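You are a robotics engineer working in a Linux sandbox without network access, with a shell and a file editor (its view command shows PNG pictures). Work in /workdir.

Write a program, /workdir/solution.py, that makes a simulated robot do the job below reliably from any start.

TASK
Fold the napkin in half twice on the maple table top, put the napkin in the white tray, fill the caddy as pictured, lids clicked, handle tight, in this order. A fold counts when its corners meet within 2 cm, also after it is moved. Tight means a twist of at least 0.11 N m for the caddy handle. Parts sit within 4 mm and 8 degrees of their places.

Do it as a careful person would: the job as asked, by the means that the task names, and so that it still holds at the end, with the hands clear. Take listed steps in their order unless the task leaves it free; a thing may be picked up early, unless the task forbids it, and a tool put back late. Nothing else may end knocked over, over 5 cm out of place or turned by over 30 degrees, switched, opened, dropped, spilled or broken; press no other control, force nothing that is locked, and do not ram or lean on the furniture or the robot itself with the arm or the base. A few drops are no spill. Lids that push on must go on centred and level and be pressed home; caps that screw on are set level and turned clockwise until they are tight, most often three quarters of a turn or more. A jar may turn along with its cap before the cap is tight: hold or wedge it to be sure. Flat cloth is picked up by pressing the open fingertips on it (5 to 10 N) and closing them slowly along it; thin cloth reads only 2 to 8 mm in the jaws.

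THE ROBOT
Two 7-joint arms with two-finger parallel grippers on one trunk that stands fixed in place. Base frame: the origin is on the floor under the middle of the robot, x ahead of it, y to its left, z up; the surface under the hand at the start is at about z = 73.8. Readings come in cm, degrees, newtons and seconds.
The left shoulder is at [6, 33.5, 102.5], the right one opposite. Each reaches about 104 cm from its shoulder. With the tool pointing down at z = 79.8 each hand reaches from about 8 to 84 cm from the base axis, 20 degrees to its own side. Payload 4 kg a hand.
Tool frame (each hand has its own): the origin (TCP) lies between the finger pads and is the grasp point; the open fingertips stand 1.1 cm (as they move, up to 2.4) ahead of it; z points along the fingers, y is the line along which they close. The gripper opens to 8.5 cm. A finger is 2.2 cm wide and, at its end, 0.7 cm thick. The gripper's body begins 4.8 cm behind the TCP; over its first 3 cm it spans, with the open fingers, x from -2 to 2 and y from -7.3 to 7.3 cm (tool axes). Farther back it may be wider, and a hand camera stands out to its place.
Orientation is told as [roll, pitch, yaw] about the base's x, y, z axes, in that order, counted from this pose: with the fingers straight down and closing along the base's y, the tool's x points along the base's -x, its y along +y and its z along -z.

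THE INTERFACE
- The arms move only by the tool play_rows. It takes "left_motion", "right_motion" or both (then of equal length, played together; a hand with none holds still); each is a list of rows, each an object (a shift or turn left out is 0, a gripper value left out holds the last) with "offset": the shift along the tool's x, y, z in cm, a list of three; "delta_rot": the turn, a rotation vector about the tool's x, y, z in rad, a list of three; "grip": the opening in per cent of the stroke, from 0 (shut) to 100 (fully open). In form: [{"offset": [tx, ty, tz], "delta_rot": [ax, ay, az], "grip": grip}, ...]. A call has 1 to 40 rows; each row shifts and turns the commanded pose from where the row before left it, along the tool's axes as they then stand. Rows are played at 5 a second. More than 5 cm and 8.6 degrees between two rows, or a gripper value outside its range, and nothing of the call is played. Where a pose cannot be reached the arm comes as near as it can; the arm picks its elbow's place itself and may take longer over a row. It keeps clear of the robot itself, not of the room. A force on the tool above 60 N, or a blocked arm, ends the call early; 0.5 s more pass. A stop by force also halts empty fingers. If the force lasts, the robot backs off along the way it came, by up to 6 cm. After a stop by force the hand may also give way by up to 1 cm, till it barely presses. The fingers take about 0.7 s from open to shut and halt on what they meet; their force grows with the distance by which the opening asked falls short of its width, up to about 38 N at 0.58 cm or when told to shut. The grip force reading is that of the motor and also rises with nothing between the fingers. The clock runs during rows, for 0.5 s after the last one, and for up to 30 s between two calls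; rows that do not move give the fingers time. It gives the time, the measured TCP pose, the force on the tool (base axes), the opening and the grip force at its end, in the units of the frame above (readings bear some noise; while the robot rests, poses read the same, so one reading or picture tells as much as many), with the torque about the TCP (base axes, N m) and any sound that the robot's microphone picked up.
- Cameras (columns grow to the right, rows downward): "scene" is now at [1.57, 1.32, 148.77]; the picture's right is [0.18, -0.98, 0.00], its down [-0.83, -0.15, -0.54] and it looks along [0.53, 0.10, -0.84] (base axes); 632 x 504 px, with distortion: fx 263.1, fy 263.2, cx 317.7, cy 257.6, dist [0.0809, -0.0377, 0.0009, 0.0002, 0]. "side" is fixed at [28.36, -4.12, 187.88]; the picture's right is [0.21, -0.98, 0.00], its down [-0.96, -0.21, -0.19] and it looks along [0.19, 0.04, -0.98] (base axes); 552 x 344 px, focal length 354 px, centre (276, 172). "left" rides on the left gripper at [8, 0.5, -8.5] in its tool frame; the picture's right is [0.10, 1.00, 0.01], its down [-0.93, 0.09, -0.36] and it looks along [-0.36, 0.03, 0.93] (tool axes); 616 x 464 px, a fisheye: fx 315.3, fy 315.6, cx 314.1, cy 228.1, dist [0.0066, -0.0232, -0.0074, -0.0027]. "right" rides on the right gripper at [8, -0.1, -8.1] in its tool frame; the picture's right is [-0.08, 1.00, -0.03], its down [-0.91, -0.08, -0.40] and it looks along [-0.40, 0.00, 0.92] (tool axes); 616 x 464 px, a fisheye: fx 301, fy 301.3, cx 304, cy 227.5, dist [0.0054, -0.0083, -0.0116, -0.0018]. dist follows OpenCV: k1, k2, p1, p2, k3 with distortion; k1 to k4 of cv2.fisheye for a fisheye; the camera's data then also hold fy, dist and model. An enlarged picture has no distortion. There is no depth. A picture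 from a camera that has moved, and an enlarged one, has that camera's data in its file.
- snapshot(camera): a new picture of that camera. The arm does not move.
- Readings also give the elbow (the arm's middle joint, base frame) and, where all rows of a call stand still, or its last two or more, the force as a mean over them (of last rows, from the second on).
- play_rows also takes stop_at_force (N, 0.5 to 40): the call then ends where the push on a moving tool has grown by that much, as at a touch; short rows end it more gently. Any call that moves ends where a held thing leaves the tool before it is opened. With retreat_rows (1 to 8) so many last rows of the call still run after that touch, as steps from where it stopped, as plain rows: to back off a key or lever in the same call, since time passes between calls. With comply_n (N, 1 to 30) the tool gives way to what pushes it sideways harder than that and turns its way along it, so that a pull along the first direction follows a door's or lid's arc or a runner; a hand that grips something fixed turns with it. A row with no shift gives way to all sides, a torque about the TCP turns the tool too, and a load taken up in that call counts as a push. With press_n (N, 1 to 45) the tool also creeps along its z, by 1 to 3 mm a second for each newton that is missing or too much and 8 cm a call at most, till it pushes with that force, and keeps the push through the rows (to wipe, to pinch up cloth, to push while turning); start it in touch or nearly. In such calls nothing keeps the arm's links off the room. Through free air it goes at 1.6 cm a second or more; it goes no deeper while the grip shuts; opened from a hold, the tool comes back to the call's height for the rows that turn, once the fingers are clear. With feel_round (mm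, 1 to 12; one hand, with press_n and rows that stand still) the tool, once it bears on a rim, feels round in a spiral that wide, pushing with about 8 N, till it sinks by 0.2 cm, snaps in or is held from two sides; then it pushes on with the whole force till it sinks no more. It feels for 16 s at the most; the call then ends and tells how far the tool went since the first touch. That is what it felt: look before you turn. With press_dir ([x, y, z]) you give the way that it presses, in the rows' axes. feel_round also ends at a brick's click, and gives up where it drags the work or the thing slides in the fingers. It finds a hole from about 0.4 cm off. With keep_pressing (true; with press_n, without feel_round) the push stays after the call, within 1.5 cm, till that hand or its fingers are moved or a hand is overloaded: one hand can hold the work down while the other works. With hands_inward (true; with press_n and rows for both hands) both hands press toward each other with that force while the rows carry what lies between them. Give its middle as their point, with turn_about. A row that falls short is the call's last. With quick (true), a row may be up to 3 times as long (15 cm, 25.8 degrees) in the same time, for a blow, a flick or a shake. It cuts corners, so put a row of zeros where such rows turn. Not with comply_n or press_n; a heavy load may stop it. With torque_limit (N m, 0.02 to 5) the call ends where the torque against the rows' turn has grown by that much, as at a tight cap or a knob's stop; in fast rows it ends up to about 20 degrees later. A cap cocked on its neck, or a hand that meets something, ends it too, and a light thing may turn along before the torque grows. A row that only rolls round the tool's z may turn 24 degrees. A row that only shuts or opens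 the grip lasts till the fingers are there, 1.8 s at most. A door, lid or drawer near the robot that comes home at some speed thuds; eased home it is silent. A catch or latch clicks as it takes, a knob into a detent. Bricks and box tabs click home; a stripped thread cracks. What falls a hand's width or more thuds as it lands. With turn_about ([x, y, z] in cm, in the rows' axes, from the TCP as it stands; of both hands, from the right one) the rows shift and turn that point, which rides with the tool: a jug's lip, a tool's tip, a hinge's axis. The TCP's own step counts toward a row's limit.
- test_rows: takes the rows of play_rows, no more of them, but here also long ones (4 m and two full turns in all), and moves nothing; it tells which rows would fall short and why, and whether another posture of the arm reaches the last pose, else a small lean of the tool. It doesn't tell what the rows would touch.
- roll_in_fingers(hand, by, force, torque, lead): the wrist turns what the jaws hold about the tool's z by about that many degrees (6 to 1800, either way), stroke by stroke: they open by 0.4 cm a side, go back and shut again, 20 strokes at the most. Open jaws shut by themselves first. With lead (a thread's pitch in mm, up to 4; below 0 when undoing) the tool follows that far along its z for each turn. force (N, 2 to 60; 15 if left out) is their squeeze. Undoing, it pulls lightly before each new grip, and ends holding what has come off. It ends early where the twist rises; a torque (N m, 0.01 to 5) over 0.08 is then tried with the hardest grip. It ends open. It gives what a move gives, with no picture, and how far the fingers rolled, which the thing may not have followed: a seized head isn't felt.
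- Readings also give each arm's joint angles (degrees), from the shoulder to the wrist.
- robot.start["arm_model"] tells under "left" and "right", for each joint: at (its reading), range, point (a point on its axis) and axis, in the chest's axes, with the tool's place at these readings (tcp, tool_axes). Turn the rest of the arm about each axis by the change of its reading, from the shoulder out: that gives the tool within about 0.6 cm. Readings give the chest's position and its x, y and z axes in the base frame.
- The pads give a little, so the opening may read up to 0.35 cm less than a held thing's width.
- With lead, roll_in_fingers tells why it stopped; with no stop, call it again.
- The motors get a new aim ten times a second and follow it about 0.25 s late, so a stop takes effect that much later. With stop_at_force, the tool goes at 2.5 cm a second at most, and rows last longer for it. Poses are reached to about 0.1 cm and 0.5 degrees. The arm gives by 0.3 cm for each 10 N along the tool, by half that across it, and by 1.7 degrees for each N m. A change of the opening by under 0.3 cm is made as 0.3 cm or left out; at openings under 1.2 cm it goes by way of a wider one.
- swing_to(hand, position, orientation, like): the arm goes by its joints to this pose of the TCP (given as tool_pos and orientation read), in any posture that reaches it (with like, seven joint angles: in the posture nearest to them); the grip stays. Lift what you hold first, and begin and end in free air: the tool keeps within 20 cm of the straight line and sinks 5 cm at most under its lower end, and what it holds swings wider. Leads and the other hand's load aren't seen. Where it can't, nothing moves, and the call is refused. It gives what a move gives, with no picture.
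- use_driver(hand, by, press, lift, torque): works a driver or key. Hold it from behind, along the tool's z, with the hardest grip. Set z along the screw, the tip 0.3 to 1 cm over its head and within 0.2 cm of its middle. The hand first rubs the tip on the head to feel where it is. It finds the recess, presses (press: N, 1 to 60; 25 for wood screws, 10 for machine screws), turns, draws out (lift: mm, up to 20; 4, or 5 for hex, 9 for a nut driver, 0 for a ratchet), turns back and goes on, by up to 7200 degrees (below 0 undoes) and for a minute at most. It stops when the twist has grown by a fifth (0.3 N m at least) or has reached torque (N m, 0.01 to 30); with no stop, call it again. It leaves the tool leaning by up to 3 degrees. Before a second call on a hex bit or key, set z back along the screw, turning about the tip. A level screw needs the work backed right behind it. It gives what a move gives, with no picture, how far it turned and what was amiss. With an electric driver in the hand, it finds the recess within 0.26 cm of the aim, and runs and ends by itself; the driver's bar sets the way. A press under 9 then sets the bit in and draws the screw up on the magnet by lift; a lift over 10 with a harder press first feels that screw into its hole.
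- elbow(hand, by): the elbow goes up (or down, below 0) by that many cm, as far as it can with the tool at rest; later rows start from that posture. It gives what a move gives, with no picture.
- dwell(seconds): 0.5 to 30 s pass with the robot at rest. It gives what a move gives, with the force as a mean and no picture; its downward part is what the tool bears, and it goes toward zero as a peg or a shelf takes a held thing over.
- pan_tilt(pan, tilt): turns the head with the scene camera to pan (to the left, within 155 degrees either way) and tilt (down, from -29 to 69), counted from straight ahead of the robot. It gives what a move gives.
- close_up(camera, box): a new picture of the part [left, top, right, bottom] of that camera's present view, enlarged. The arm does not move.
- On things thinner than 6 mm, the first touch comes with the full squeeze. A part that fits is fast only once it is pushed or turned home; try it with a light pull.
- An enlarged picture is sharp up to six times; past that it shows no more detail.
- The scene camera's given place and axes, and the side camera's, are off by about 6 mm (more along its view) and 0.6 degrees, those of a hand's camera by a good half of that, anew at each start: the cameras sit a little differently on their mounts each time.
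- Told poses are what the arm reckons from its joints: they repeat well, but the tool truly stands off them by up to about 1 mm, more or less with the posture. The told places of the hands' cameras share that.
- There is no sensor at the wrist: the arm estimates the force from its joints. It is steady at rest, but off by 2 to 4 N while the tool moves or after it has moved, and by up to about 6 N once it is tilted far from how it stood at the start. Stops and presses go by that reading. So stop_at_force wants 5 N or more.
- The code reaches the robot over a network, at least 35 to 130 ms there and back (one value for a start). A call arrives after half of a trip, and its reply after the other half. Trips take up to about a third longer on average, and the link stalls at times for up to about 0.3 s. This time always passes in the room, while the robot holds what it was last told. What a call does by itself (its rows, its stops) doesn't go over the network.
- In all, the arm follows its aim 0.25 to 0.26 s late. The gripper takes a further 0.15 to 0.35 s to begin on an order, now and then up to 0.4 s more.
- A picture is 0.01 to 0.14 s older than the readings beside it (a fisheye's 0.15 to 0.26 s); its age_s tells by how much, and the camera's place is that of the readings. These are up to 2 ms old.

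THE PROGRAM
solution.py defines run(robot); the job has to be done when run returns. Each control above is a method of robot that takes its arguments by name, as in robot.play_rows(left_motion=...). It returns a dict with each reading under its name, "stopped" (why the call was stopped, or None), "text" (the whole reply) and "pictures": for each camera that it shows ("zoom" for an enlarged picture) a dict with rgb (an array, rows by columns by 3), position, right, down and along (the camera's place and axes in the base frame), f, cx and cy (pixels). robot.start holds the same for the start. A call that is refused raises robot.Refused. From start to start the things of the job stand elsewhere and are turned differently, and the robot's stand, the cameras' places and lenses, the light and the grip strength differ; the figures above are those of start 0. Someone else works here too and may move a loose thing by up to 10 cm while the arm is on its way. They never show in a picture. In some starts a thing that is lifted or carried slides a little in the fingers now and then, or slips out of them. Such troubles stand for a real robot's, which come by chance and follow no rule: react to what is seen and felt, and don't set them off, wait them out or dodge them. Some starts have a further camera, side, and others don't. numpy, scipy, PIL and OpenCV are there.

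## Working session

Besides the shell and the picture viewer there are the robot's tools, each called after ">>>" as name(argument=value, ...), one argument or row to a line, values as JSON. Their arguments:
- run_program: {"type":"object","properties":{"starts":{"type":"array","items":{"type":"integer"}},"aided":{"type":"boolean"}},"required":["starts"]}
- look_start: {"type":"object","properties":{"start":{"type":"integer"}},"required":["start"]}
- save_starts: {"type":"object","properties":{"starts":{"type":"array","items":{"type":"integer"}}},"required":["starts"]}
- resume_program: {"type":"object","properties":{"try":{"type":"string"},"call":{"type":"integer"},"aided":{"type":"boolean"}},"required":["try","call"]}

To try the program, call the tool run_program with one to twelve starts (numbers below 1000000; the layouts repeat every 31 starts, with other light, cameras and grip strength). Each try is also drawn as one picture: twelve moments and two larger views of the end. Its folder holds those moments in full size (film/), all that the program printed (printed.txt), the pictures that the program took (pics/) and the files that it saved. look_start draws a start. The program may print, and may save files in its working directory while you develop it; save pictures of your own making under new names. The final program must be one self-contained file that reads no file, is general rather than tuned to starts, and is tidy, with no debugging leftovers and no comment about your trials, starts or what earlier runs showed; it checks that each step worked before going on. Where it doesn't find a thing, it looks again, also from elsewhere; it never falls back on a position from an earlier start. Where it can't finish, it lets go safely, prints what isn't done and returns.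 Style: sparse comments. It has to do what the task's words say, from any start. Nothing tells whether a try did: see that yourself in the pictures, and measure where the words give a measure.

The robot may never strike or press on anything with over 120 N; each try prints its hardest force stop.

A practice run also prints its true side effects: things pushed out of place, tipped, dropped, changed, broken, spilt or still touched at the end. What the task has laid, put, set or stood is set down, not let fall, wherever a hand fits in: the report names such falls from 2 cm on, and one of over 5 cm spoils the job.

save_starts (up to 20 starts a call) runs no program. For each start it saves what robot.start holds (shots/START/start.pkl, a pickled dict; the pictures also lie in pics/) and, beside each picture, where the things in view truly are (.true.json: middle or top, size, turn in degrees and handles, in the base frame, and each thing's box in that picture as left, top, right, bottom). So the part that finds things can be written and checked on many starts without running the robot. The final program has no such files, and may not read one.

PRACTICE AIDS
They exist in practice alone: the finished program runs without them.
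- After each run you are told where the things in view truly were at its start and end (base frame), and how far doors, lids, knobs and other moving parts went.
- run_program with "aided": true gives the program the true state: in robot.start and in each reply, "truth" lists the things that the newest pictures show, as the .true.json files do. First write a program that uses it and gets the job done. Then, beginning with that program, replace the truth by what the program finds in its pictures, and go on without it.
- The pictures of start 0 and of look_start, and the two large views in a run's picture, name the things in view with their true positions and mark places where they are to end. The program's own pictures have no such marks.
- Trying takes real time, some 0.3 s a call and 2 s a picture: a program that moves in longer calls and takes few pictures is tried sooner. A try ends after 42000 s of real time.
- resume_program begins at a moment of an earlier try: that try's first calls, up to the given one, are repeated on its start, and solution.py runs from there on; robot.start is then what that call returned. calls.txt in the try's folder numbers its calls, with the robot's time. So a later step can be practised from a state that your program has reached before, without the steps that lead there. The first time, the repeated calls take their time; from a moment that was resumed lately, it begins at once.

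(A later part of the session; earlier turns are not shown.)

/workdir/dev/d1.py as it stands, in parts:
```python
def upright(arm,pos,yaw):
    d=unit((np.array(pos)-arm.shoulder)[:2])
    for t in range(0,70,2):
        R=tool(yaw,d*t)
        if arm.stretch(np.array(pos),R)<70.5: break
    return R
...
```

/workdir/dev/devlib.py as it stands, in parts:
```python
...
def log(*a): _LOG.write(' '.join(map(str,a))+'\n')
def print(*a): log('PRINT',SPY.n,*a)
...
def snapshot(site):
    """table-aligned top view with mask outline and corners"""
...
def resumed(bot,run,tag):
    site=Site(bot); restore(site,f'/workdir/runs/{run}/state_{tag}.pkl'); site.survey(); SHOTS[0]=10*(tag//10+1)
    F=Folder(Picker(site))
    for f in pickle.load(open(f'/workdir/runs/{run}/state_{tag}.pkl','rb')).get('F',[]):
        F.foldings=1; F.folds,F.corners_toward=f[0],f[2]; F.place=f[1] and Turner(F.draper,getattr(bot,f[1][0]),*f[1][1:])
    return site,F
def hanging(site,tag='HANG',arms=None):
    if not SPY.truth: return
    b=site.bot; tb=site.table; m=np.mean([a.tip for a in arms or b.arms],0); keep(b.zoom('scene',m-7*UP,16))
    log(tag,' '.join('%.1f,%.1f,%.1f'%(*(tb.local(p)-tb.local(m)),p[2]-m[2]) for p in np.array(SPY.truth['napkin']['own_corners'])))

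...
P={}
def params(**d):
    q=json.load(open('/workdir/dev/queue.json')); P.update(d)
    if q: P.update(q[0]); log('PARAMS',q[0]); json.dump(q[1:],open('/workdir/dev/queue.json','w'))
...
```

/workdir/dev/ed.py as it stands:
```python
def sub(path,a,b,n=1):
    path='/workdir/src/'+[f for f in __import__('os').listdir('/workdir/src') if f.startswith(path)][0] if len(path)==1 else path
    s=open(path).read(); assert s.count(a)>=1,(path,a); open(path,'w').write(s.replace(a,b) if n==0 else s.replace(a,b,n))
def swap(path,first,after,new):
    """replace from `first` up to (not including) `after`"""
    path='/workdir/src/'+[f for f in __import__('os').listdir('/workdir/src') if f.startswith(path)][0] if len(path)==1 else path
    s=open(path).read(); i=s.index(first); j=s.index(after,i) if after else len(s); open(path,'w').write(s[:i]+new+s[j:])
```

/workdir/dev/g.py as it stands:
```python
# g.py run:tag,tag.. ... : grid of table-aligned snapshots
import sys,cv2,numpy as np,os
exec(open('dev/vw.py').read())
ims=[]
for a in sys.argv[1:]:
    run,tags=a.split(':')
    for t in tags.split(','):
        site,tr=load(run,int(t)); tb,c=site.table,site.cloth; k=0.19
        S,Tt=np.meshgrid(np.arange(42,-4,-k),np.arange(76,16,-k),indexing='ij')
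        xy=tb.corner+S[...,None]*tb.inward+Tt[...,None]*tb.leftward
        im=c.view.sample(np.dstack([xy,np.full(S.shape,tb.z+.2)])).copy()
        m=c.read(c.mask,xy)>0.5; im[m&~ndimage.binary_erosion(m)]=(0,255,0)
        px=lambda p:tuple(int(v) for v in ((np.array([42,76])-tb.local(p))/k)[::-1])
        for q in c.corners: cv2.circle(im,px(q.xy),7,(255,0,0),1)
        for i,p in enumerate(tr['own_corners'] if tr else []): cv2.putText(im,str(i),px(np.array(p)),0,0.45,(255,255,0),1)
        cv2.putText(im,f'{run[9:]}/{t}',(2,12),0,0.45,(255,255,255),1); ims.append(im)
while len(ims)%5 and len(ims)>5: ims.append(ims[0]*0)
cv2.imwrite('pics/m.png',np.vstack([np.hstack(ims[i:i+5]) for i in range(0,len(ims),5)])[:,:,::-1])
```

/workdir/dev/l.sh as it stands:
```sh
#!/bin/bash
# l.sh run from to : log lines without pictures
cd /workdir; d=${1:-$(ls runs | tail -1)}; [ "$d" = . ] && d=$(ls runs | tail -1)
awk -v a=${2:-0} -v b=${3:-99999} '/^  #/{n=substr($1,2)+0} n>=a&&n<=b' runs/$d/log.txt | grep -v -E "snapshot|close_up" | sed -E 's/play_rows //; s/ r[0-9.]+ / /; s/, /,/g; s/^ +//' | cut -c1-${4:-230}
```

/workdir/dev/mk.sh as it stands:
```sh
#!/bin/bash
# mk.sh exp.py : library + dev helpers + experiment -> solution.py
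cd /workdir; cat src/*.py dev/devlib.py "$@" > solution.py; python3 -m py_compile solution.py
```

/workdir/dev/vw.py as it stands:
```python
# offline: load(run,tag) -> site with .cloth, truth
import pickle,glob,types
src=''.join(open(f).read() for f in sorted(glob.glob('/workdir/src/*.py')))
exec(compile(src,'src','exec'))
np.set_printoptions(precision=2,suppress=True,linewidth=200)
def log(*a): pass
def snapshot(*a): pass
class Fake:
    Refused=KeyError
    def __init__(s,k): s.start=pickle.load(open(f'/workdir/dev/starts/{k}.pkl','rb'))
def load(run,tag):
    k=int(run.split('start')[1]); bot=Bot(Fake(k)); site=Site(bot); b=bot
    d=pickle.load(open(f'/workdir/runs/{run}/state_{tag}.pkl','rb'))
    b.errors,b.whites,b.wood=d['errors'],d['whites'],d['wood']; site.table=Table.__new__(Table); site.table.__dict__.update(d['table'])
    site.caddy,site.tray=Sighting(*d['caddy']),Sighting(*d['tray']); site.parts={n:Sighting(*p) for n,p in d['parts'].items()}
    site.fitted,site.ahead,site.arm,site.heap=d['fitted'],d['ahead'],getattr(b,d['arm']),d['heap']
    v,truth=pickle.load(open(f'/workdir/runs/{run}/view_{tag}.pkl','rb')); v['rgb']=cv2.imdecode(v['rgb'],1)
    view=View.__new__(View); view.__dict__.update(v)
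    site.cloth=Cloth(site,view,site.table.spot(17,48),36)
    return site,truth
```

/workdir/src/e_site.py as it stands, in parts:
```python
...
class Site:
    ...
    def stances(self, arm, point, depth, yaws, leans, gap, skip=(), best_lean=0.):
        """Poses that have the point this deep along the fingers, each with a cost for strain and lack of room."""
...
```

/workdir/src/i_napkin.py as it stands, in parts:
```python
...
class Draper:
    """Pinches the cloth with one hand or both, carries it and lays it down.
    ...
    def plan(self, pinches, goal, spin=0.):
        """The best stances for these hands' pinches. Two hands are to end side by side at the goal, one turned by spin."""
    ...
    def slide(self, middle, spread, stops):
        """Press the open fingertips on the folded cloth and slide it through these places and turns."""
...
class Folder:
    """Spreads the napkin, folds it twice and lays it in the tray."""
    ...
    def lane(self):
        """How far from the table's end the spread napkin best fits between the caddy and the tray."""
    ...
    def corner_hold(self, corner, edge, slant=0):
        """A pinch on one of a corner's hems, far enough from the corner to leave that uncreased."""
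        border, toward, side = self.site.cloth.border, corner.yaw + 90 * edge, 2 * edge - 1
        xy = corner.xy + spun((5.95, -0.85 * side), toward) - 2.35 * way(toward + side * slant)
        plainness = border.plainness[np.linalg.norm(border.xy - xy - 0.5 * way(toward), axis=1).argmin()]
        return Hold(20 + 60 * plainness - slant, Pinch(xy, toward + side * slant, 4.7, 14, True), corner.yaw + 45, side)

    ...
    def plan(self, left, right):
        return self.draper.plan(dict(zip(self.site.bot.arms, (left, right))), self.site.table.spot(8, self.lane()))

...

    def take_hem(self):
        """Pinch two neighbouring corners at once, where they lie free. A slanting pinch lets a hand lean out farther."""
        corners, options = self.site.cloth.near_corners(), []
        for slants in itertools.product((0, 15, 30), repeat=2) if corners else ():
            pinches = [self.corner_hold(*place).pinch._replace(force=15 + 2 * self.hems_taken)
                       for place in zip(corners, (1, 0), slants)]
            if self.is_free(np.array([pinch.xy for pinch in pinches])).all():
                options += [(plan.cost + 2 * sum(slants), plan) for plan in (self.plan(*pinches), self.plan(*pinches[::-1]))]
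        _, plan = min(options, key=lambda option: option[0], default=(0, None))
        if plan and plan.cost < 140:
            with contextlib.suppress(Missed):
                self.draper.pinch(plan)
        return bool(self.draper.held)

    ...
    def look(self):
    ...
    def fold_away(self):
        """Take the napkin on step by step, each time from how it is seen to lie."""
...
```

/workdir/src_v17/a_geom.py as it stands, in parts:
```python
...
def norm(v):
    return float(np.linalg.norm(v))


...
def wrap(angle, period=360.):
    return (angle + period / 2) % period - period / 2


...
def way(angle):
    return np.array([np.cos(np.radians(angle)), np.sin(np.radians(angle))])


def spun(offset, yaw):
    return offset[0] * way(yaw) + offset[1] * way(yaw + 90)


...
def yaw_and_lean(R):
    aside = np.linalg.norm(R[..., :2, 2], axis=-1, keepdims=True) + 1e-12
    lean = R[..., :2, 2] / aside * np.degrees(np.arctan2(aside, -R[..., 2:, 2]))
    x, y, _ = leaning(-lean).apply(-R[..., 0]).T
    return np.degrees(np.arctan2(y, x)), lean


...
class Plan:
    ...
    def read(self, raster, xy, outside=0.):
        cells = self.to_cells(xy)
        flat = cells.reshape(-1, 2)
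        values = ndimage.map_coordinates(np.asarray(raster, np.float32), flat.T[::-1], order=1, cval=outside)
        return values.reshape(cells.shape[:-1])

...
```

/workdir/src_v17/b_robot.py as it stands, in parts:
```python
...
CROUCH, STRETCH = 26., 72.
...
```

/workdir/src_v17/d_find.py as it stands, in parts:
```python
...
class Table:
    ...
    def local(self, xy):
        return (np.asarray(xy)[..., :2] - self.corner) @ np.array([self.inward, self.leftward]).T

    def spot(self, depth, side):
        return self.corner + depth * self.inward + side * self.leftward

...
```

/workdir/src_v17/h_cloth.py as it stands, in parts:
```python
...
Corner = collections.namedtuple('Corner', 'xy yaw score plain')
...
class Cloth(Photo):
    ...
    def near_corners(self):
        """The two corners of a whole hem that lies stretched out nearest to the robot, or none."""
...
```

```bash
cd /workdir && sed -n 1,137p src/b_robot.py; sed -n 1,175p src/e_site.py
```

```text
STROKE = 8.5
UPPER_ARM, FOREARM, WRIST = 42.1, 31.5, 30.95
CROUCH, STRETCH = 26., 72.


class Arm:
    """Readings and kinematics of one arm."""

    def __init__(self, bot, name, model):
        self.bot, self.name = bot, name
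        self.side = 1 if name == 'left' else -1
        self.model, self.chest = model, np.array(bot.state['chest position'])
        self.shoulder = self.chest + at(model['point'][0], model['point'][1][2])

    def reading(self, key):
        return np.array(self.bot.state[f'{self.name}_{key}'], float)

    pos = property(lambda self: self.reading('tool_pos'))
    joints = property(lambda self: self.reading('joint angles'))
    force = property(lambda self: self.reading('force'))
    gap = property(lambda self: float(self.reading('finger_gap')))
    tip = property(lambda self: self.pos + self.axes[:, 2] * tip_reach(self.gap))
    other = property(lambda self: self.bot.right if self.side > 0 else self.bot.left)

    @property
    def axes(self):
        return Rotation.from_euler('xyz', self.reading('orientation'), degrees=True).as_matrix() @ TOOL_DOWN

    def pose_at(self, joints):
        model = self.model
        pos, R = np.array(model['tcp']), np.transpose(model['tool_axes'])
        for point, axis, change in list(zip(model['point'], model['axis'], joints - model['at']))[::-1]:
            pos, R = point + turn(axis, change) @ (pos - point), turn(axis, change) @ R
        return self.chest + pos, R

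    def stretch(self, pos, R):
        return norm(pos - WRIST * R[:, 2] - self.shoulder)

    def bearing(self, pos, R=TOOL_DOWN):
        return heading(at(pos, 0) - WRIST * R[:, 2] - self.shoulder)

    def roll_of(self, pos, R):
        """The wrist's roll at a pose, roughly; its stops lie near +-175 degrees."""
        return wrap(yaw_and_lean(R)[0] - self.bearing(pos, R) - self.side * 174)

    def strain(self, pos, axes, yaws):
        """How awkward each of many poses is for the arm."""
        wrists = pos - WRIST * axes[..., 2] - self.shoulder
        stretch = np.linalg.norm(wrists, axis=-1)
        bearing = np.arctan2(wrists[..., 1], wrists[..., 0])
        roll = np.abs(wrap(yaws - np.degrees(bearing) - self.side * 174))
        crook = np.arccos(np.clip((stretch ** 2 + FOREARM ** 2 - UPPER_ARM ** 2) / (2 * stretch * FOREARM), -1, 1))
        slope = np.arcsin(wrists[..., 2] / stretch) - crook
        forearm = np.stack([np.cos(slope) * np.cos(bearing), np.cos(slope) * np.sin(bearing), np.sin(slope)], -1)
        bend = np.degrees(np.arccos(np.clip((forearm * axes[..., 2]).sum(-1), -1, 1)))
        elbow_ahead = np.linalg.norm(wrists[..., :2], axis=-1) - FOREARM * np.cos(slope)
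        return (5 * np.maximum(0, stretch - 70) + 60 * np.maximum(0, stretch - STRETCH)
                + 6 * np.maximum(0, 32 - stretch) + 60 * np.maximum(0, CROUCH - stretch) + 7 * np.maximum(0, 3 - elbow_ahead)
                + 2 * np.maximum(0, roll - 130) + 0.03 * roll + 6 * np.maximum(0, bend - 108))

    def within_reach(self, pos, R):
        """The nearest pose on the same level that the arm reaches."""
        wrist = pos - WRIST * R[:, 2] - self.shoulder
        limits = np.sqrt(np.maximum(0, np.square([CROUCH, STRETCH]) - wrist[2] ** 2))
        return pos + at(unit(wrist[:2]) * np.clip(norm(wrist[:2]), *limits) - wrist[:2], 0)

    def detour(self, pos, R, start, speed):
        """A path that bends round the shoulder where the wrist would come too near to it."""
        poses = [start]
        for point, axes in self.path(pos, R, start, speed):
            poses += self.path(self.within_reach(point, axes), axes, poses[-1], 4.9)
        return poses[1:]

    def path(self, pos, R=None, start=None, speed=4.5, rows=None):
        """Poses on a straight line, the wrist rolling the way round that its stops allow."""
        p0, R0 = start or (self.pos, self.axes)
        pos, R = np.asarray(pos, float), R0 if R is None else R
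        (yaw0, lean0), (yaw1, lean1) = yaw_and_lean(R0), yaw_and_lean(R)
        roll0 = self.roll_of(p0, R0)
        if angle_between(R0, self.axes) < 20:
            roll0 += 360 * round((-self.side * self.joints[6] - roll0) / 360)
        swung = wrap(self.bearing(pos, R) - self.bearing(p0, R0))
        sweep = wrap(yaw1 - yaw0)
        roll1 = roll0 + sweep - swung
        if abs(roll1) > 180 and abs(sweep) > 2:
            sweep -= 360 * np.sign(roll1)
        swing = norm(lean1 - lean0)
        least = int(np.ceil(max(1, norm(pos - p0) / speed, np.hypot(abs(sweep) + 0.4 * swing, swing) / 8)))
        n = max(least, rows or 0)
        return [(p0 + (pos - p0) * s, tool(yaw0 + sweep * s, lean0 + (lean1 - lean0) * s))
                for s in np.arange(1, n + 1) / n]

    def rows(self, poses, gaps=None):
        p0, R0 = self.pos, self.axes
        rows = []
        for i, (p, R) in enumerate(poses):
            rows.append({'offset': (R0.T @ (p - p0)).tolist(), 'delta_rot': rotvec(R0.T @ R).tolist()})
            if gaps is not None:
                rows[-1]['grip'] = float(np.clip(100 * np.broadcast_to(gaps, len(poses))[i] / STROKE, 0, 100))
            p0, R0 = p, R
        return rows

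    def play(self, rows, **options):
        return self.bot.play({self: rows}, **options)

    def move(self, pos, R=None, gap=None, speed=4.5, settle=0, **options):
        poses = self.path(pos, R, speed=speed)
        return self.play(self.rows(poses + poses[-1:] * settle, gap), **options)

    def shift(self, by, **options):
        return self.move(self.pos + by, **options)

    def grip(self, gap):
        return self.play([{'grip': float(np.clip(100 * gap / STROKE, 0, 100))}])

    def raise_elbow(self):
        if abs(self.joints[2]) > 12:
            with contextlib.suppress(Trouble):
                self.bot.call('elbow', hand=self.name, by=25)

    def swing_to(self, pos, R, posture):
        angles = Rotation.from_matrix(R @ TOOL_DOWN).as_euler('xyz', degrees=True)
        self.bot.call('swing_to', hand=self.name, position=pos.tolist(), orientation=angles.tolist(), like=posture.tolist())

    def swing(self, pos, R):
        """Go to a pose by the joints, into the posture with the elbow up; from a much twisted posture in stages."""
        posture = np.array([-self.side * self.bearing(pos, R), 20, 0, 75, 0, 85, -self.side * self.roll_of(pos, R)])
        try:
            self.swing_to(pos, R, posture)
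        except Trouble:
            for joints in np.linspace(self.joints, posture, 5)[1:-1]:
                self.swing_to(*self.pose_at(joints), joints)
            self.swing_to(pos, R, posture)




ROUGH_TABLE_HEIGHT = 74.
STAND_FRONT = 17.
SMALLEST_HEAP = 70.
HANDLE, LYING_HANDLE = ('handle', 'wooden'), ('lying handle', 'wooden')
FINDERS = {'shaker': find_shakers, 'lid': find_lids}

Stance = collections.namedtuple('Stance', 'cost pos axes')

# A part's mark is the point on it that the pictures give; tipped is what a quarter turn makes of it.
Kind = collections.namedtuple('Kind', 'radius height length mark tipped')
KINDS = {'shaker': Kind(SHAKER_RADIUS, SHAKER_HEIGHT, 0, SHAKER_HEIGHT, None),
         'lid': Kind(LID_RADIUS, LID_HEIGHT, 0, LID_HEIGHT, None),
         'handle': Kind(HANDLE_RADIUS, HANDLE_LENGTH, 0, HANDLE_LENGTH, None),
         'lying shaker': Kind(SHAKER_RADIUS, 2 * SHAKER_RADIUS, SHAKER_HEIGHT, SHAKER_RADIUS, 'shaker'),
         'lying lid': Kind(LID_RADIUS, 2 * LID_RADIUS, LID_HEIGHT, LID_RADIUS, 'lid'),
         'lying handle': Kind(HANDLE_RADIUS, 2 * HANDLE_RADIUS, HANDLE_LENGTH, HANDLE_RADIUS, 'handle'),
         'upturned lid': Kind(LID_RADIUS, LID_HEIGHT, 0, LID_HEIGHT, 'lying lid')}


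def hand_balls(gap):
    """The hand as balls in the tool frame: x, y, z and radius."""
    reach, pad = tip_reach(gap), gap / 2
    finger = [(x, pad + 0.4 + 0.1 * z, reach - z, 0.45) for x in (-0.7, 0.7) for z in (0.45, 1.3, 2.2)]
    finger += [(0, pad + 0.8, reach - 3.4, 1.1), (0, pad + 1.5, reach - 5.2, 1.6), (0, 3.2 + pad / 2, -6.3, 2.)]
    half = np.array(finger + [(0, 1.6, -6.6, 2.)])
    body = [(0, 0, -12, 4.3), (0, 0, -18, 4.8), (0, 0, -24, 4.8), (0, 0, -30, 5.5), (-4.8, 0, -12.5, 2.2)]
    camera = [(8.6, 0, -9.7, 2.2), (6, 0, -12, 1.5), (5.5, 0, -18, 4.2), (5.8, 2.9, -16.3, 2.3), (5.8, -2.9, -16.3, 2.3)]
    return np.vstack([half, half * [1, -1, 1, 1], body, camera])


def part_posts(name, part):
    kind = KINDS[name[0]]
    end = max(0, kind.length / 2 - 1.2)
    return [(*(part.xy + s * way(part.yaw)), kind.radius + 0.3 * bool(s), part.foot + kind.height) for s in {-end, 0, end}]


def tilted(yaws, tilts):
    """All these yaws with all these leans about the line along which the fingers close."""
    yaws, tilts = (np.ravel(v).astype(float) for v in np.meshgrid(yaws, tilts))
    return yaws, (way(yaws) * tilts).T


class Site:
    """What stands where on the table, and how the hands get about between it."""

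    def __init__(self, bot):
        self.bot = bot
        self.ahead = bot.state['head pan, tilt'][0]
        self.table = self.caddy = self.tray = self.cloth = self.scene = self.arm = self.stood_at = None
        self.heap, self.refuted = [], []
        self.parts = {}
        self.fitted = {}

    def level(self, height):
        return (self.table.z if self.table else ROUGH_TABLE_HEIGHT) + height

    def well(self, colour):
        return self.caddy.xy + spun(WELLS[colour], self.caddy.yaw)

    def in_tray(self, xy, margin):
        return np.abs((xy - self.tray.xy) @ way(self.tray.yaw + np.array([0, 90]))).max(-1) < TRAY_HALF + margin

    def posts(self, skip=()):
        """Everything on the table as upright cylinders: x, y, radius and height."""
        posts = [post for name, part in self.parts.items() if name not in skip for post in part_posts(name, part)]
        posts += [(*(self.caddy.xy if name == HANDLE else self.well(name[1])), KINDS[name[0]].radius, top)
                  for name, top in self.fitted.items() if name not in skip]
        if 'caddy' not in skip:
            posts += [(*(self.caddy.xy + spun(offset, self.caddy.yaw)), 1.7, CADDY_HEIGHT)
                      for offset in itertools.product(np.linspace(-5.1, 5.1, 5), repeat=2)]
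        if 'tray' not in skip:
            rim = Outline.square(TRAY_HALF - 0.6, 0.3, 14).placed(self.tray.xy, self.tray.yaw)
            posts += [(p.real, p.imag, 0.8, TRAY_HEIGHT) for p in rim.points]
        if 'napkin' not in skip:
            posts += self.heap
        return np.reshape(posts, (-1, 4))

    def room(self, centres, radii, skip=()):
        """The distance from each ball to the nearest thing on the table."""
        heights = centres[..., 2] - self.table.z
        room = np.full(heights.shape, 30.)
        posts = self.posts(skip)
        flat = centres.reshape(-1, 3)[:, :2]
        posts = posts[np.all((posts[:, :2] > flat.min(0) - 10) & (posts[:, :2] < flat.max(0) + 10), axis=1)]
        for x, y, radius, top in posts:
            aside, above = np.hypot(centres[..., 0] - x, centres[..., 1] - y) - radius, heights - top
            room = np.minimum(room, np.hypot(np.maximum(aside, 0), np.maximum(above, 0))
                              + np.minimum(np.maximum(aside, above), 0))
        for foot, yaw in self.table.boards:
            behind, across = ((centres[..., :2] - foot) @ way(yaw + a) for a in (0, 90))
            beyond = np.array([(BOARD_SLOPE * heights - behind - 0.5) * 0.89, behind - BOARD_FOOT,
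                               np.abs(across) - BOARD_HALF - 0.5, heights - BOARD_HEIGHT])
            room = np.minimum(room, np.linalg.norm(np.maximum(beyond, 0), axis=0) + np.minimum(beyond.max(0), 0))
        return room - radii

    def room_at(self, xy, skip=()):
        return self.room(np.insert(np.asarray(xy, float), 2, self.table.z, axis=-1), 0., skip)

    def clearance(self, pos, axes, gap, skip=(), load=()):
        """The room that the hand and its load have at each of many poses."""
        balls = np.vstack([hand_balls(gap), *load])
        centres = pos[:, None] + np.einsum('nij,mj->nmi', axes, balls[:, :3])
        in_channel = np.clip(np.minimum(-self.table.local(centres)[..., 0], centres[..., 0] - STAND_FRONT), 0, None)
        over_table = np.hypot(np.maximum(centres[..., 2] - self.table.z, 0), in_channel) - balls[:, 3]
        over_table = np.where(balls[:, 2] < -4, over_table, 30)
        return np.minimum(self.room(centres, balls[:, 3], skip), over_table).min(1)

    def stances(self, arm, point, depth, yaws, leans, gap, skip=(), best_lean=0.):
        """Poses that have the point this deep along the fingers, each with a cost for strain and lack of room."""
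        axes = tool(yaws, leans)
        pos = point - axes[..., 2] * depth
        room = self.clearance(pos, axes, gap, skip)
        cost = (arm.strain(pos, axes, yaws) + 0.6 * np.linalg.norm(leans - best_lean, axis=1)
                + 80 * np.maximum(0, 0.5 - room) + 5 * np.maximum(0, 2 - room))
        return [Stance(*stance) for stance in zip(cost, pos, axes)]

    def stance(self, *arguments, **options):
        return min(self.stances(*arguments, **options), key=lambda stance: stance.cost)

    def route(self, arm, pos, R, gap=None, skip=(), load=()):
        """Poses that lead up, across and down to a pose; a longer way would also clear a shaker that has been moved."""
        widest, lowest = max(arm.gap, gap or 0), min(arm.pos[2], pos[2])
        if norm((pos - arm.pos)[:2]) > 6:
            balls = np.vstack([hand_balls(widest), *load])
            lowest = max(lowest, *(self.level(SHAKER_HEIGHT + 0.7) + (balls[:, 3] - balls[:, :3] @ axes[2]).max() for axes in (arm.axes, R)))
        for z in lowest + np.arange(0, 42, 1.5):
            first = arm.within_reach(at(arm.pos, max(z, arm.pos[2])), arm.axes)
            last = arm.within_reach(at(pos, max(z, pos[2])), R)
            across = arm.detour(last, R, (first, arm.axes), 1.5)
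            room = self.clearance(*map(np.array, zip(*across)), widest, skip, load)
            if room.min() > 1:
                break
        poses = arm.path(first) if norm(first - arm.pos) > 0.1 else []
        poses += poses[-1:] + arm.detour(last, R, (first, arm.axes), 3.5 if len(load) else 4.5)
        return poses + (poses[-1:] + arm.path(pos, R, start=poses[-1]) if norm(last - pos) > 0.1 else [])

    def travel(self, arm, pos, R, gap=None, skip=(), load=()):
        for _ in range(2):
            poses = self.route(arm, pos, R, gap, skip, load)
            stopped = arm.play(arm.rows(poses + poses[-1:] * 2, gap))
            if stopped and len(load):
                raise Trouble(stopped)
            if norm(arm.pos - pos) < 0.8 and angle_between(arm.axes, R) < 2.5:
                return
            blocked = norm(arm.force) > 9
            self.unwind(arm, pos, R)
            if blocked:
                break
        raise Trouble(f'the {arm.name} hand does not reach its place')

    def unwind(self, arm, pos, R):
        """Take up a fresh posture high above a pose."""
        arm.move(arm.within_reach(at(arm.pos, max(arm.pos[2], self.level(30))), arm.axes))
        with contextlib.suppress(Trouble):
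            arm.swing(arm.within_reach(at(pos, max(pos[2], self.level(34))), R), R)

    def parking(self, arm):
        bearing = arm.side * 38 + self.ahead * (1.5 if arm.side * self.ahead > 0 else 0.5)
        return at(arm.shoulder[:2] + 35 * way(bearing), ROUGH_TABLE_HEIGHT + 33), tool(bearing + 180)

    def park(self, *arms):
        """Take the hands out of the head camera's view."""
        motions = {}
        for arm in arms or self.bot.arms:
            pos, R = self.parking(arm)
            if norm(arm.pos - pos) > 2:
                motions[arm] = arm.rows(self.route(arm, pos, R) if self.tray else arm.path(pos, R))
        if motions:
            self.bot.play(motions)
        for arm in motions:
            if arm.joints[5] < 0 or arm.joints[1] < -10 or norm(arm.pos - self.parking(arm)[0]) > 5:
                self.unwind(arm, *self.parking(arm))
```

```bash
cd /workdir && cat > dev/h1.py <<'E'
import sys
exec(open('dev/vw.py').read())
for run,tag in (('148_start146',12),):
    site,tr=load(run,tag); tb=site.table; F=Folder.__new__(Folder); F.site=site; F.draper=Draper(site); F.hems_taken=0
    print([tb.local(a.shoulder[:2]) for a in site.bot.arms], F.lane(), tb.local(site.caddy.xy), tb.local(site.tray.xy), {n:tb.local(p.xy).round() for n,p in site.parts.items()})
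    print([(tb.local(c.xy), wrap(c.yaw-tb.yaw)) for c in site.cloth.near_corners()])
    for sr in (-1,0,1,2):
      for tr_ in (27,31):
        out=[]
        for th in (0,-5,-10,-15,-20):
            r=tb.spot(sr,tr_); l=r+32.2*way(tb.yaw+90+th)
            cs=(Corner(l,tb.yaw-90+th,1,0),Corner(r,tb.yaw+th,1,0))
            o=[]
            for sl in (0,15):
                pinches=[F.corner_hold(*p).pinch for p in zip(cs,(1,0),(0,sl))]
                p=F.plan(*pinches); o.append('%d/%d'%(p.cost,norm(yaw_and_lean(p.stances[site.bot.right].axes)[1])))
            out.append(' '.join(o))
        print(sr,tr_,' | '.join(out))
E
python3 dev/h1.py
```

```text
[array([-20.69,  65.84]), array([-68.67,  20.52])] 44.49475526490514 [28.2  16.99] [30.97 75.85] {('lying handle', 'wooden'): array([12.,  3.]), ('shaker', 'pink'): array([15., 22.]), ('shaker', 'blue'): array([ 4., 11.]), ('shaker', 'purple'): array([22.,  4.]), ('shaker', 'yellow'): array([11., 12.]), ('lid', 'blue'): array([36.,  5.]), ('lid', 'pink'): array([ 7., 20.]), ('lid', 'yellow'): array([14., 17.]), ('lid', 'purple'): array([17., 10.])}
[(array([ 2.19, 57.12]), np.float64(-86.62990734830254)), (array([ 7.24, 25.57]), np.float64(9.370092651697462))]
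-1 27 115/9 32/19 | 88/19 26/14 | 46/29 21/14 | 16/19 10/9 | 13/14 10/9
-1 31 122/19 36/19 | 84/24 30/14 | 38/29 27/14 | 16/19 10/9 | 13/14 9/9
0 27 171/14 36/29 | 121/19 27/19 | 73/29 21/19 | 25/29 13/14 | 17/19 13/14
0 31 176/19 40/24 | 118/24 33/19 | 62/34 26/19 | 22/29 13/14 | 16/19 12/14
1 27 265/9 54/39 | 181/24 30/29 | 103/29 17/19 | 52/34 16/19 | 25/29 13/14
1 31 268/19 44/34 | 156/29 33/24 | 89/34 20/19 | 29/39 16/19 | 19/24 12/14
2 27 358/9 81/39 | 274/24 33/34 | 143/34 21/24 | 83/34 19/24 | 32/39 16/19
2 31 363/19 66/44 | 248/29 37/34 | 119/34 19/24 | 59/44 17/19 | 25/34 16/19
```

```bash
cd /workdir && cat > /tmp/e.py <<'E'
exec(open('dev/ed.py').read())
sub('i','''    def take_hem(self):
        """Pinch two neighbouring corners at once, where they lie free. A slanting pinch lets a hand lean out farther."""
        corners, options''','''    def fetch_corner(self):
        """Slide a near corner to the table's edge and turn it outward, if its hand does not reach it upright."""
        table = self.site.table
        for arm, corner, edge in zip(self.site.bot.arms, self.site.cloth.near_corners(), (1, 0)):
            side_hem, depth = corner.yaw + 90 * edge, table.local(corner.xy)[0]
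            spin, offset = wrap(table.yaw + 15 * arm.side - side_hem), spun((3.5, -4.5 * arm.side), side_hem)
            if norm(corner.xy + 6 * way(side_hem) - arm.shoulder[:2]) > STRETCH and 1.3 < depth < 14 and abs(spin) < 40:
                goal = corner.xy - (depth - 0.3) * table.inward + spun(offset, spin)
                self.draper.slide(corner.xy + offset, side_hem + 90, [(goal, spin)])
                self.look()

    def take_hem(self):
        """Pinch two neighbouring corners at once, where they lie free. A slanting pinch lets a hand lean out farther."""
        self.fetch_corner()
        corners, options''')
E
python3 /tmp/e.py; cat > dev/t11.py <<'E'
@guarded
def run(bot):
    params(at=('148_start146',12),cap=260)
    site,F=resumed(bot,*P['at']); snapshot(site)
    _h=F.draper.stretch
    def st(m): _h(m); hanging(site)
    F.draper.stretch=st
    try: F.fold_away(); log('NAPKIN DONE',SPY.now)
    except Trouble as t: log('NAPKIN FAILED',t)
E
dev/mk.sh dev/t11.py
```

```text
(no output)
```

>>> resume_program(
  try="148_start146",
  call=202,
  aided=true,
)

```text
start 146: the program ran to its end; ended at 906 s after 200 calls; force stops 0; side effects: none; picture: runs/149_start146/film.png
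truly, at the start (base frame, cm): napkin middle [53.5, 55.5, 75.7], its own corners [[40.2, 59.1, 75.0], [48.0, 52.6, 73.5], [63.6, 58.4, 73.5], [53.5, 52.3, 79.0]], 19% lying open; maple table top top [30.8, 85.3, 73.5], turned -43.0 degrees; tray top [33.9, 77.5, 73.9], turned -31.0 degrees; sprinkle caddy middle [75.0, 35.0, 75.3], turned 18.0 degrees; pink sprinkle shaker middle [61.9, 29.0, 76.5], turned 169.0 degrees; blue sprinkle shaker middle [63.4, 13.0, 76.5], turned 124.0 degrees; yellow sprinkle shaker middle [66.4, 19.2, 76.5], turned -73.0 degrees; purple sprinkle shaker middle [79.8, 21.7, 76.5], turned 9.0 degrees; pink shaker lid middle [58.0, 21.4, 74.2], turned -133.0 degrees; blue shaker lid middle [89.2, 31.9, 74.2], turned 30.0 degrees; yellow shaker lid middle [53.6, 40.4, 74.2], turned 14.0 degrees; purple shaker lid middle [44.7, 37.8, 74.2], turned -176.0 degrees; caddy handle middle [74.0, 13.7, 74.9], turned -34.0 degrees; white tray middle [33.9, 77.5, 74.5], turned -31.0 degrees; caddy leaflet middle [80.7, 64.5, 86.7], turned -50.0 degrees
truly, at the end (base frame, cm): napkin middle [48.5, 46.2, 73.6], its own corners [[51.0, 24.0, 73.7], [67.1, 43.8, 73.7], [42.6, 64.2, 73.6], [26.2, 44.9, 73.8]], 90% lying open; maple table top top [30.8, 85.3, 73.5], turned -43.0 degrees; tray top [33.9, 77.5, 73.9], turned -31.0 degrees; sprinkle caddy middle [75.0, 35.0, 75.3], turned 18.0 degrees; pink sprinkle shaker middle [62.4, 23.1, 76.5], turned -129.0 degrees; blue sprinkle shaker middle [63.4, 13.0, 76.5], turned 124.0 degrees; yellow sprinkle shaker middle [66.4, 19.2, 76.5], turned -73.0 degrees; purple sprinkle shaker middle [79.8, 21.7, 76.5], turned 9.0 degrees; pink shaker lid middle [57.8, 20.6, 74.2], turned -133.0 degrees;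 blue shaker lid middle [89.2, 31.9, 74.2], turned 30.0 degrees; yellow shaker lid middle [65.7, 24.8, 74.2], turned -39.0 degrees; purple shaker lid middle [72.4, 21.9, 74.2], turned -129.0 degrees; caddy handle middle [74.0, 13.7, 74.9], turned -34.0 degrees; white pack middle [2.9, 75.9, 74.5], turned -94.0 degrees; pink pack middle [0.6, 83.8, 74.5], turned -41.0 degrees; brown pack middle [9.2, 92.9, 74.5], turned -45.0 degrees
```

```bash
cd /workdir; d=$(ls runs | tail -1); echo $d; grep -v '^  #' runs/$d/log.txt | cut -c1-200 | head -70
```

```text
149_start146
place Turner right 31 42
place Tower left 53 205
NAP 20 call 212 0.82
slide left 3
NAP 21 call 226 0.83
pinched 32 [('left', [5.3, 55.4], 0.2), ('right', [4.5, 26.2], 0.2)]
stretched 28.7 -> 30.2 pull 2.8 1
HANG 2.1,-14.7,-27.5 -1.1,-16.9,-2.1 -0.8,15.7,-1.7 0.9,17.2,-26.4
NAP 22 call 244 0.81
lengths [25.   23.59] span 29.9 side [ 14.88 -17.41]
NAP 23 call 258 0.89
slide left 3
NAP 24 call 272 0.84
pinched 22 [('left', [8.0, 56.7], 0.66), ('right', [4.5, 27.3], 0.2)]
carried [('left', 0.6, 0), ('right', 1.8, 1)]
stretched 29.0 -> 30.5 pull 0.8 2
HANG -0.8,-17.4,-0.7 -1.7,-17.3,-22.8 1.3,11.0,-27.5 -1.0,15.1,-1.6
NAP 25 call 289 0.74
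lengths [25.14] span 30.2 side [ 10.01 -21.48]
NAP 26 call 303 0.77
slide left 128
NAP 27 call 317 0.77
pinched 121 [('left', [6.9, 53.4], 0.2), ('right', [4.6, 23.6], 0.0)]
take -94 (4.7, 14, True) proper
pinched 1 [('left', [29.8, 48.8], 0.0)]
NAP 28 call 343 0.69
take -95 (4.7, 17, True) proper
pinched 1 [('left', [27.2, 51.1], 0.16)]
NAP 29 call 351 0.28
NAP 30 call 353 0.28
take -130 (4.7, 14, True) proper
pinched 10 [('right', [3.4, 44.4], 0.2)]
carried [('left', 0.0, 0), ('right', 1.6, 1)]
stretched 26.9 -> 41.1 pull 0.9 1
HANG -1.5,-5.5,-3.9 1.3,-21.7,-1.2 -1.5,0.7,-21.6 -2.0,17.8,-0.7
NAP 31 call 367 0.32
take -88 (4.7, 14, True) proper
pinched 3 [('left', [11.1, 47.5], 0.2)]
stretched 21.2 -> 30.8 pull 2.8 1
HANG 1.6,-15.8,-27.1 0.9,-16.0,-1.6 -1.4,16.2,-1.5 1.3,16.0,-27.4
NAP 32 call 386 0.81
NAP 33 call 388 0.81
NAP 34 call 402 0.9
NAPKIN FAILED the napkin does not lie folded in the tray
```

```bash
cd /workdir && python3 dev/g.py 149_start146:20,21,22,23,24,25,26,27,32,34; awk '/^  #/{for(i=1;i<=NF;i++) if($i ~ /^r[0-9.]+$/){s+=substr($i,2)}} END{print s}' runs/149_start146/log.txt; ls -la --time-style=full-iso runs/149_start146/state_2[01].pkl runs/149_start146/state_34.pkl; dev/l.sh 149_start146 226 244 260
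```

```text
791.8
-rw-r--r-- 1 agent agent 19132 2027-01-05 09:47:21.150297801 +0000 runs/149_start146/state_20.pkl
-rw-r--r-- 1 agent agent 19172 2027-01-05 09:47:53.252146355 +0000 runs/149_start146/state_21.pkl
-rw-r--r-- 1 agent agent 19642 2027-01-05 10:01:12.368184558 +0000 runs/149_start146/state_34.pkl
NAP 21 call 226 0.83
#227  t544.0 L [29.57,46.5,84.68] [0.2,-15.3,132.2] F[0.3,-0.7,1.4] g4.68 j[-40,24,-32,129,37,45,27] 
#228 elbow {'by': 25} t545.2 L [29.58,46.49,84.69] [0.2,-15.3,132.3] F[1.3,-1.6,1.0] g4.68 j[-32,22,-22,130,32,43,32] 
#229  t550.0 R [54.51,21.32,84.95] [0.2,24.9,-64.7] F[1.0,-0.8,-0.1] g4.68 j[32,66,-20,38,-6,70,77] 
#230 elbow {'by': 25} t551.4 R [54.48,21.35,84.97] [0.1,24.9,-64.7] F[1.4,-0.4,0.1] g4.68 j[36,65,-7,38,-19,72,82] 
#231  t552.5 L [31.77,44.37,81.76] [0.2,-15.4,131.8] F[0.6,-0.8,0.1] g4.68 j[-25,28,-20,128,35,40,24] R [52.52,23.35,81.94] [0.3,24.9,-64.7] F[0.9,-0.9,-0.5] g4.68 j[38,66,-7,41,-19,66,81] 
#232  t554.0 L [31.82,44.35,76.35] [-0.3,-14.8,131.9] F[1.0,-0.5,0.1] g4.68 j[-20,36,-13,131,45,29,14] R [52.44,23.29,76.3] [-0.2,25.2,-65.2] F[0.6,0.9,-0.8] g4.68 j[38,70,-6,43,-21,62,84] 
#233 {'press_n': 15} t557.6 L [33.38,45.93,76.13] [-0.1,-14.5,131.6] F[-3.6,-6.0,16.3] g0.2 j[-23,38,-14,128,44,31,18] R [54.13,25.19,76.16] [-0.3,25.9,-65.0] F[-5.5,-2.9,15.8] g0.2 j[39,76,-6,30,-21,68,82] 
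pinched 32 [('left',[5.3,55.4],0.2),('right',[4.5,26.2],0.2)]
#234  t559.1 L [33.6,45.97,79.21] [-0.3,-14.6,131.8] F[0.7,-1.4,-0.3] g0.2 j[-25,33,-17,127,39,36,23] R [54.08,24.99,78.51] [1.8,25.9,-64.4] F[0.6,0.1,-0.3] g0.2 j[39,72,-6,36,-21,65,82] 
#235  t562.7 L [31.26,48.66,109.78] [4.1,-14.1,132.0] F[0.7,-0.7,-0.2] g0.2 j[-41,5,-23,94,13,91,65] R [51.63,27.93,109.31] [19.6,31.0,-54.6] F[2.0,1.2,-1.2] g0.2 j[40,49,-10,34,-19,72,77] 
#236 {'stop_at_force': 5} t565.1 L [29.86,50.05,109.76] [4.0,-14.0,132.0] F[1.3,-2.9,1.8] g0.2 j[-43,4,-22,95,13,90,68] stopped in row 9 (left hand): the force on the tool changed by as much as was asked; the commanded pose now lies on the row's line,as far al
stretched 28.7 -> 30.2 pull 2.8 1
#237  t565.9 L [29.94,49.92,109.79] [4.0,-14.0,132.0] F[1.0,-2.2,1.4] g0.2 j[-43,4,-22,95,13,90,68] 
HANG 2.1,-14.7,-27.5 -1.1,-16.9,-2.1 -0.8,15.7,-1.7 0.9,17.2,-26.4
#239  t567.4 L [27.57,45.68,116.73] [10.2,-13.7,129.9] F[-0.9,-1.4,-0.8] g0.2 j[-41,2,-22,85,10,108,69] R [48.65,23.92,116.3] [19.5,31.0,-54.7] F[0.3,0.9,-1.5] g0.2 j[38,40,-10,38,-19,77,75] 
#240 {'quick': True} t573.2 L [27.53,45.64,116.74] [10.2,-13.7,129.9] F[1.4,-2.1,0.2] g0.2 j[-43,2,-25,85,10,108,69] R [48.64,23.91,116.43] [19.5,30.9,-54.6] F[0.7,0.6,0.1] g0.2 j[38,41,-12,37,-17,77,74] 
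#241  t575.4 L [22.07,39.79,116.87] [6.2,-13.8,130.8] F[1.1,-1.1,-1.6] g0.2 j[-42,-11,-25,95,6,107,68] R [43.47,18.48,116.59] [4.0,27.4,-62.1] F[1.4,0.3,-1.3] g0.2 j[38,40,-12,34,-17,94,68] 
#242  t579.1 L [22.34,40.31,80.53] [22.3,-12.3,127.8] F[1.4,-1.1,-0.2] g0.2 j[-35,34,-22,131,19,45,46] R [43.61,18.5,80.65] [-0.2,25.8,-63.8] F[0.0,2.3,1.1] g0.2 j[36,54,-12,73,-20,47,87] 
#243  t585.1 L [46.5,65.63,79.98] [30.3,-10.6,126.0] F[-1.7,-2.3,-0.1] g0.2 j[-39,68,-16,46,21,99,78] R [66.33,42.79,79.06] [56.3,28.3,-38.9] F[0.8,1.5,-0.5] g0.2 j[40,89,-29,23,-21,19,116] 
NAP 22 call 244 0.81
lengths [25.   23.59] span 29.9 side [ 14.88 -17.41]
```

View /workdir/pics/m.png

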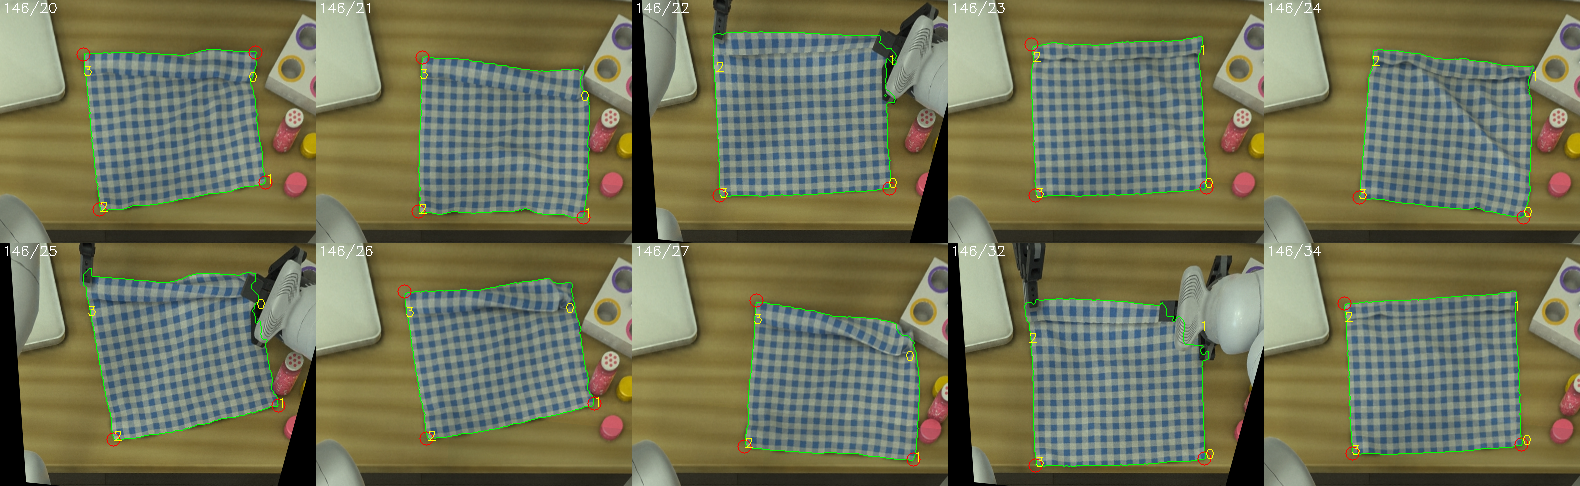

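```bash
cd /workdir && dev/l.sh 149_start146 273 283 260; cat dev/z2.py; python3 dev/z3.py 2>&1 | tail -1; cat dev/z3.py
```

```text
#273  t633.0 L [30.31,49.39,84.82] [0.1,-9.7,132.1] F[1.0,-1.6,-0.4] g4.68 j[-38,21,-17,128,25,38,49] 
#274 elbow {'by': 25} t633.9 L [30.3,49.39,84.82] [0.1,-9.7,132.1] F[0.9,-1.6,-0.3] g4.68 j[-38,21,-17,128,25,38,49] 
#275  t638.6 R [53.81,22.09,84.78] [0.0,20.0,-68.9] F[2.2,0.0,-0.2] g4.68 j[41,64,0,38,-20,71,76] 
#276  t639.9 L [32.6,47.35,81.81] [0.1,-10.1,132.2] F[-0.2,-1.2,0.7] g4.68 j[-31,27,-15,128,29,34,40] R [51.58,24.24,81.87] [0.0,20.0,-69.0] F[0.3,1.2,1.1] g4.68 j[44,66,0,41,-20,67,74] 
#277  t641.4 L [32.6,47.43,76.23] [0.1,-10.1,131.7] F[0.8,-0.1,1.5] g4.68 j[-25,35,-8,130,36,23,32] R [51.52,24.22,76.28] [0.0,20.0,-69.0] F[-0.4,-0.8,-0.2] g4.68 j[43,69,-1,43,-20,61,76] 
#278 {'press_n': 17} t649.2 L [34.2,48.91,76.17] [-0.2,-9.9,131.8] F[-2.3,-7.0,15.7] g0.66 j[-27,36,-9,127,36,25,35] R [53.18,26.11,76.13] [0.1,20.3,-68.9] F[-5.8,-2.1,17.9] g0.2 j[44,75,0,31,-20,67,74] 
pinched 22 [('left',[8.0,56.7],0.66),('right',[4.5,27.3],0.2)]
#279  t650.6 L [34.3,48.95,79.22] [-0.1,-10.0,131.8] F[1.2,-0.2,-0.1] g0.16 j[-30,32,-13,126,32,31,39] R [53.3,25.72,78.1] [1.7,20.6,-68.7] F[1.3,-0.4,-0.3] g0.2 j[43,71,-1,36,-20,64,74] 
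carried [('left',0.6,0),('right',1.8,1)]
#280  t654.4 L [31.13,48.97,109.87] [5.7,-10.0,136.9] F[0.6,-1.4,0.8] g0.16 j[-42,5,-19,93,8,92,66] R [51.49,27.95,109.55] [21.5,25.5,-53.9] F[0.0,1.9,-0.6] g0.2 j[44,48,-3,34,-18,72,77] 
#281 {'stop_at_force': 5} t656.9 L [29.71,50.4,109.8] [5.6,-9.7,136.8] F[0.9,-2.7,1.2] g0.16 j[-45,4,-17,94,8,91,70] stopped in row 10 (left hand): the force on the tool changed by as much as was asked; the commanded pose now lies on the row's line,as far alon
#282  t657.7 L [29.59,50.56,109.79] [6.1,-10.0,137.1] F[3.4,-2.9,1.9] g0.16 j[-45,4,-17,94,9,91,69] 
stretched 29.0 -> 30.5 pull 0.8 2
HANG -0.8,-17.4,-0.7 -1.7,-17.3,-22.8 1.3,11.0,-27.5 -1.0,15.1,-1.6
# z2.py r run:tag ... : views centred on the cloth
import sys
exec(open('dev/vw.py').read())
ims=[]; r=sys.argv[1]
for a in sys.argv[2:]:
    run,tag=a.split(':'); site,tr=load(run,int(tag)); v=site.cloth.view; tb=site.table
    p=at(site.cloth.spots.mean(0),tb.z); c=v.project(p); k=norm(v.project(p+at(tb.leftward,0))-c)*float(r)
    M=np.array([[190/k,0,190-c[0]*190/k],[0,190/k,165-c[1]*190/k]]); im=cv2.warpAffine(v.rgb,M,(380,330),flags=cv2.INTER_CUBIC)
    for i,q in enumerate(tr['own_corners'] if tr else []):
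        x=(M@np.r_[v.project(q),1]).astype(int); cv2.circle(im,tuple(x.tolist()),2,(255,0,0),-1)
    ims.append(im); print(a,[(tb.local(q.xy).round(1).tolist(),round(q.score,2)) for q in site.cloth.corners])
while len(ims)%4 and len(ims)>4: ims.append(ims[0]*0)
cv2.imwrite('pics/m.png',np.vstack([np.hstack(ims[i:i+4]) for i in range(0,len(ims),4)])[:,:,::-1])
IndexError: list index out of range
# z3.py r run:tag ... : views centred on the true corners
import sys
exec(open('dev/vw.py').read())
ims=[]; r=sys.argv[1]
for a in sys.argv[2:]:
    run,tag=a.split(':'); site,tr=load(run,int(tag)); v=site.cloth.view; tb=site.table
    c3=np.array(tr['own_corners']); p=0.8*c3.mean(0)+0.2*at(site.cloth.spots.mean(0),tb.z); c=v.project(p); k=norm(v.project(p+at(tb.leftward,0))-c)*float(r)
    M=np.array([[190/k,0,190-c[0]*190/k],[0,190/k,165-c[1]*190/k]]); im=cv2.warpAffine(v.rgb,M,(380,330),flags=cv2.INTER_CUBIC)
    for i,q in enumerate(c3):
        x=(M@np.r_[v.project(q),1]).astype(int); cv2.circle(im,tuple(x.tolist()),2,(255,0,0) if q[2]<c3[:,2].max() else (0,255,0),-1)
    cv2.putText(im,a+' %.1f'%np.linalg.norm(c3[:,None]-c3,axis=2).max(),(4,14),0,0.45,(0,0,0),1); ims.append(im)
while len(ims)%4 and len(ims)>4: ims.append(ims[0]*0)
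cv2.imwrite('pics/m.png',np.vstack([np.hstack(ims[i:i+4]) for i in range(0,len(ims),4)])[:,:,::-1])
```

```bash
cd /workdir && for d in runs/14[0-8]_* runs/13[0-9]_* runs/12[0-9]_*; do grep -H -B3 '^lengths' $d/log.txt 2>/dev/null | grep 'lengths' | sed -E 's/runs.//; s/.log.txt:lengths//; s/_start/ /' ; done | tail -90 | paste - - | column -t -s$'\t' | cut -c1-170
```

```text
bash: column: command not found
```

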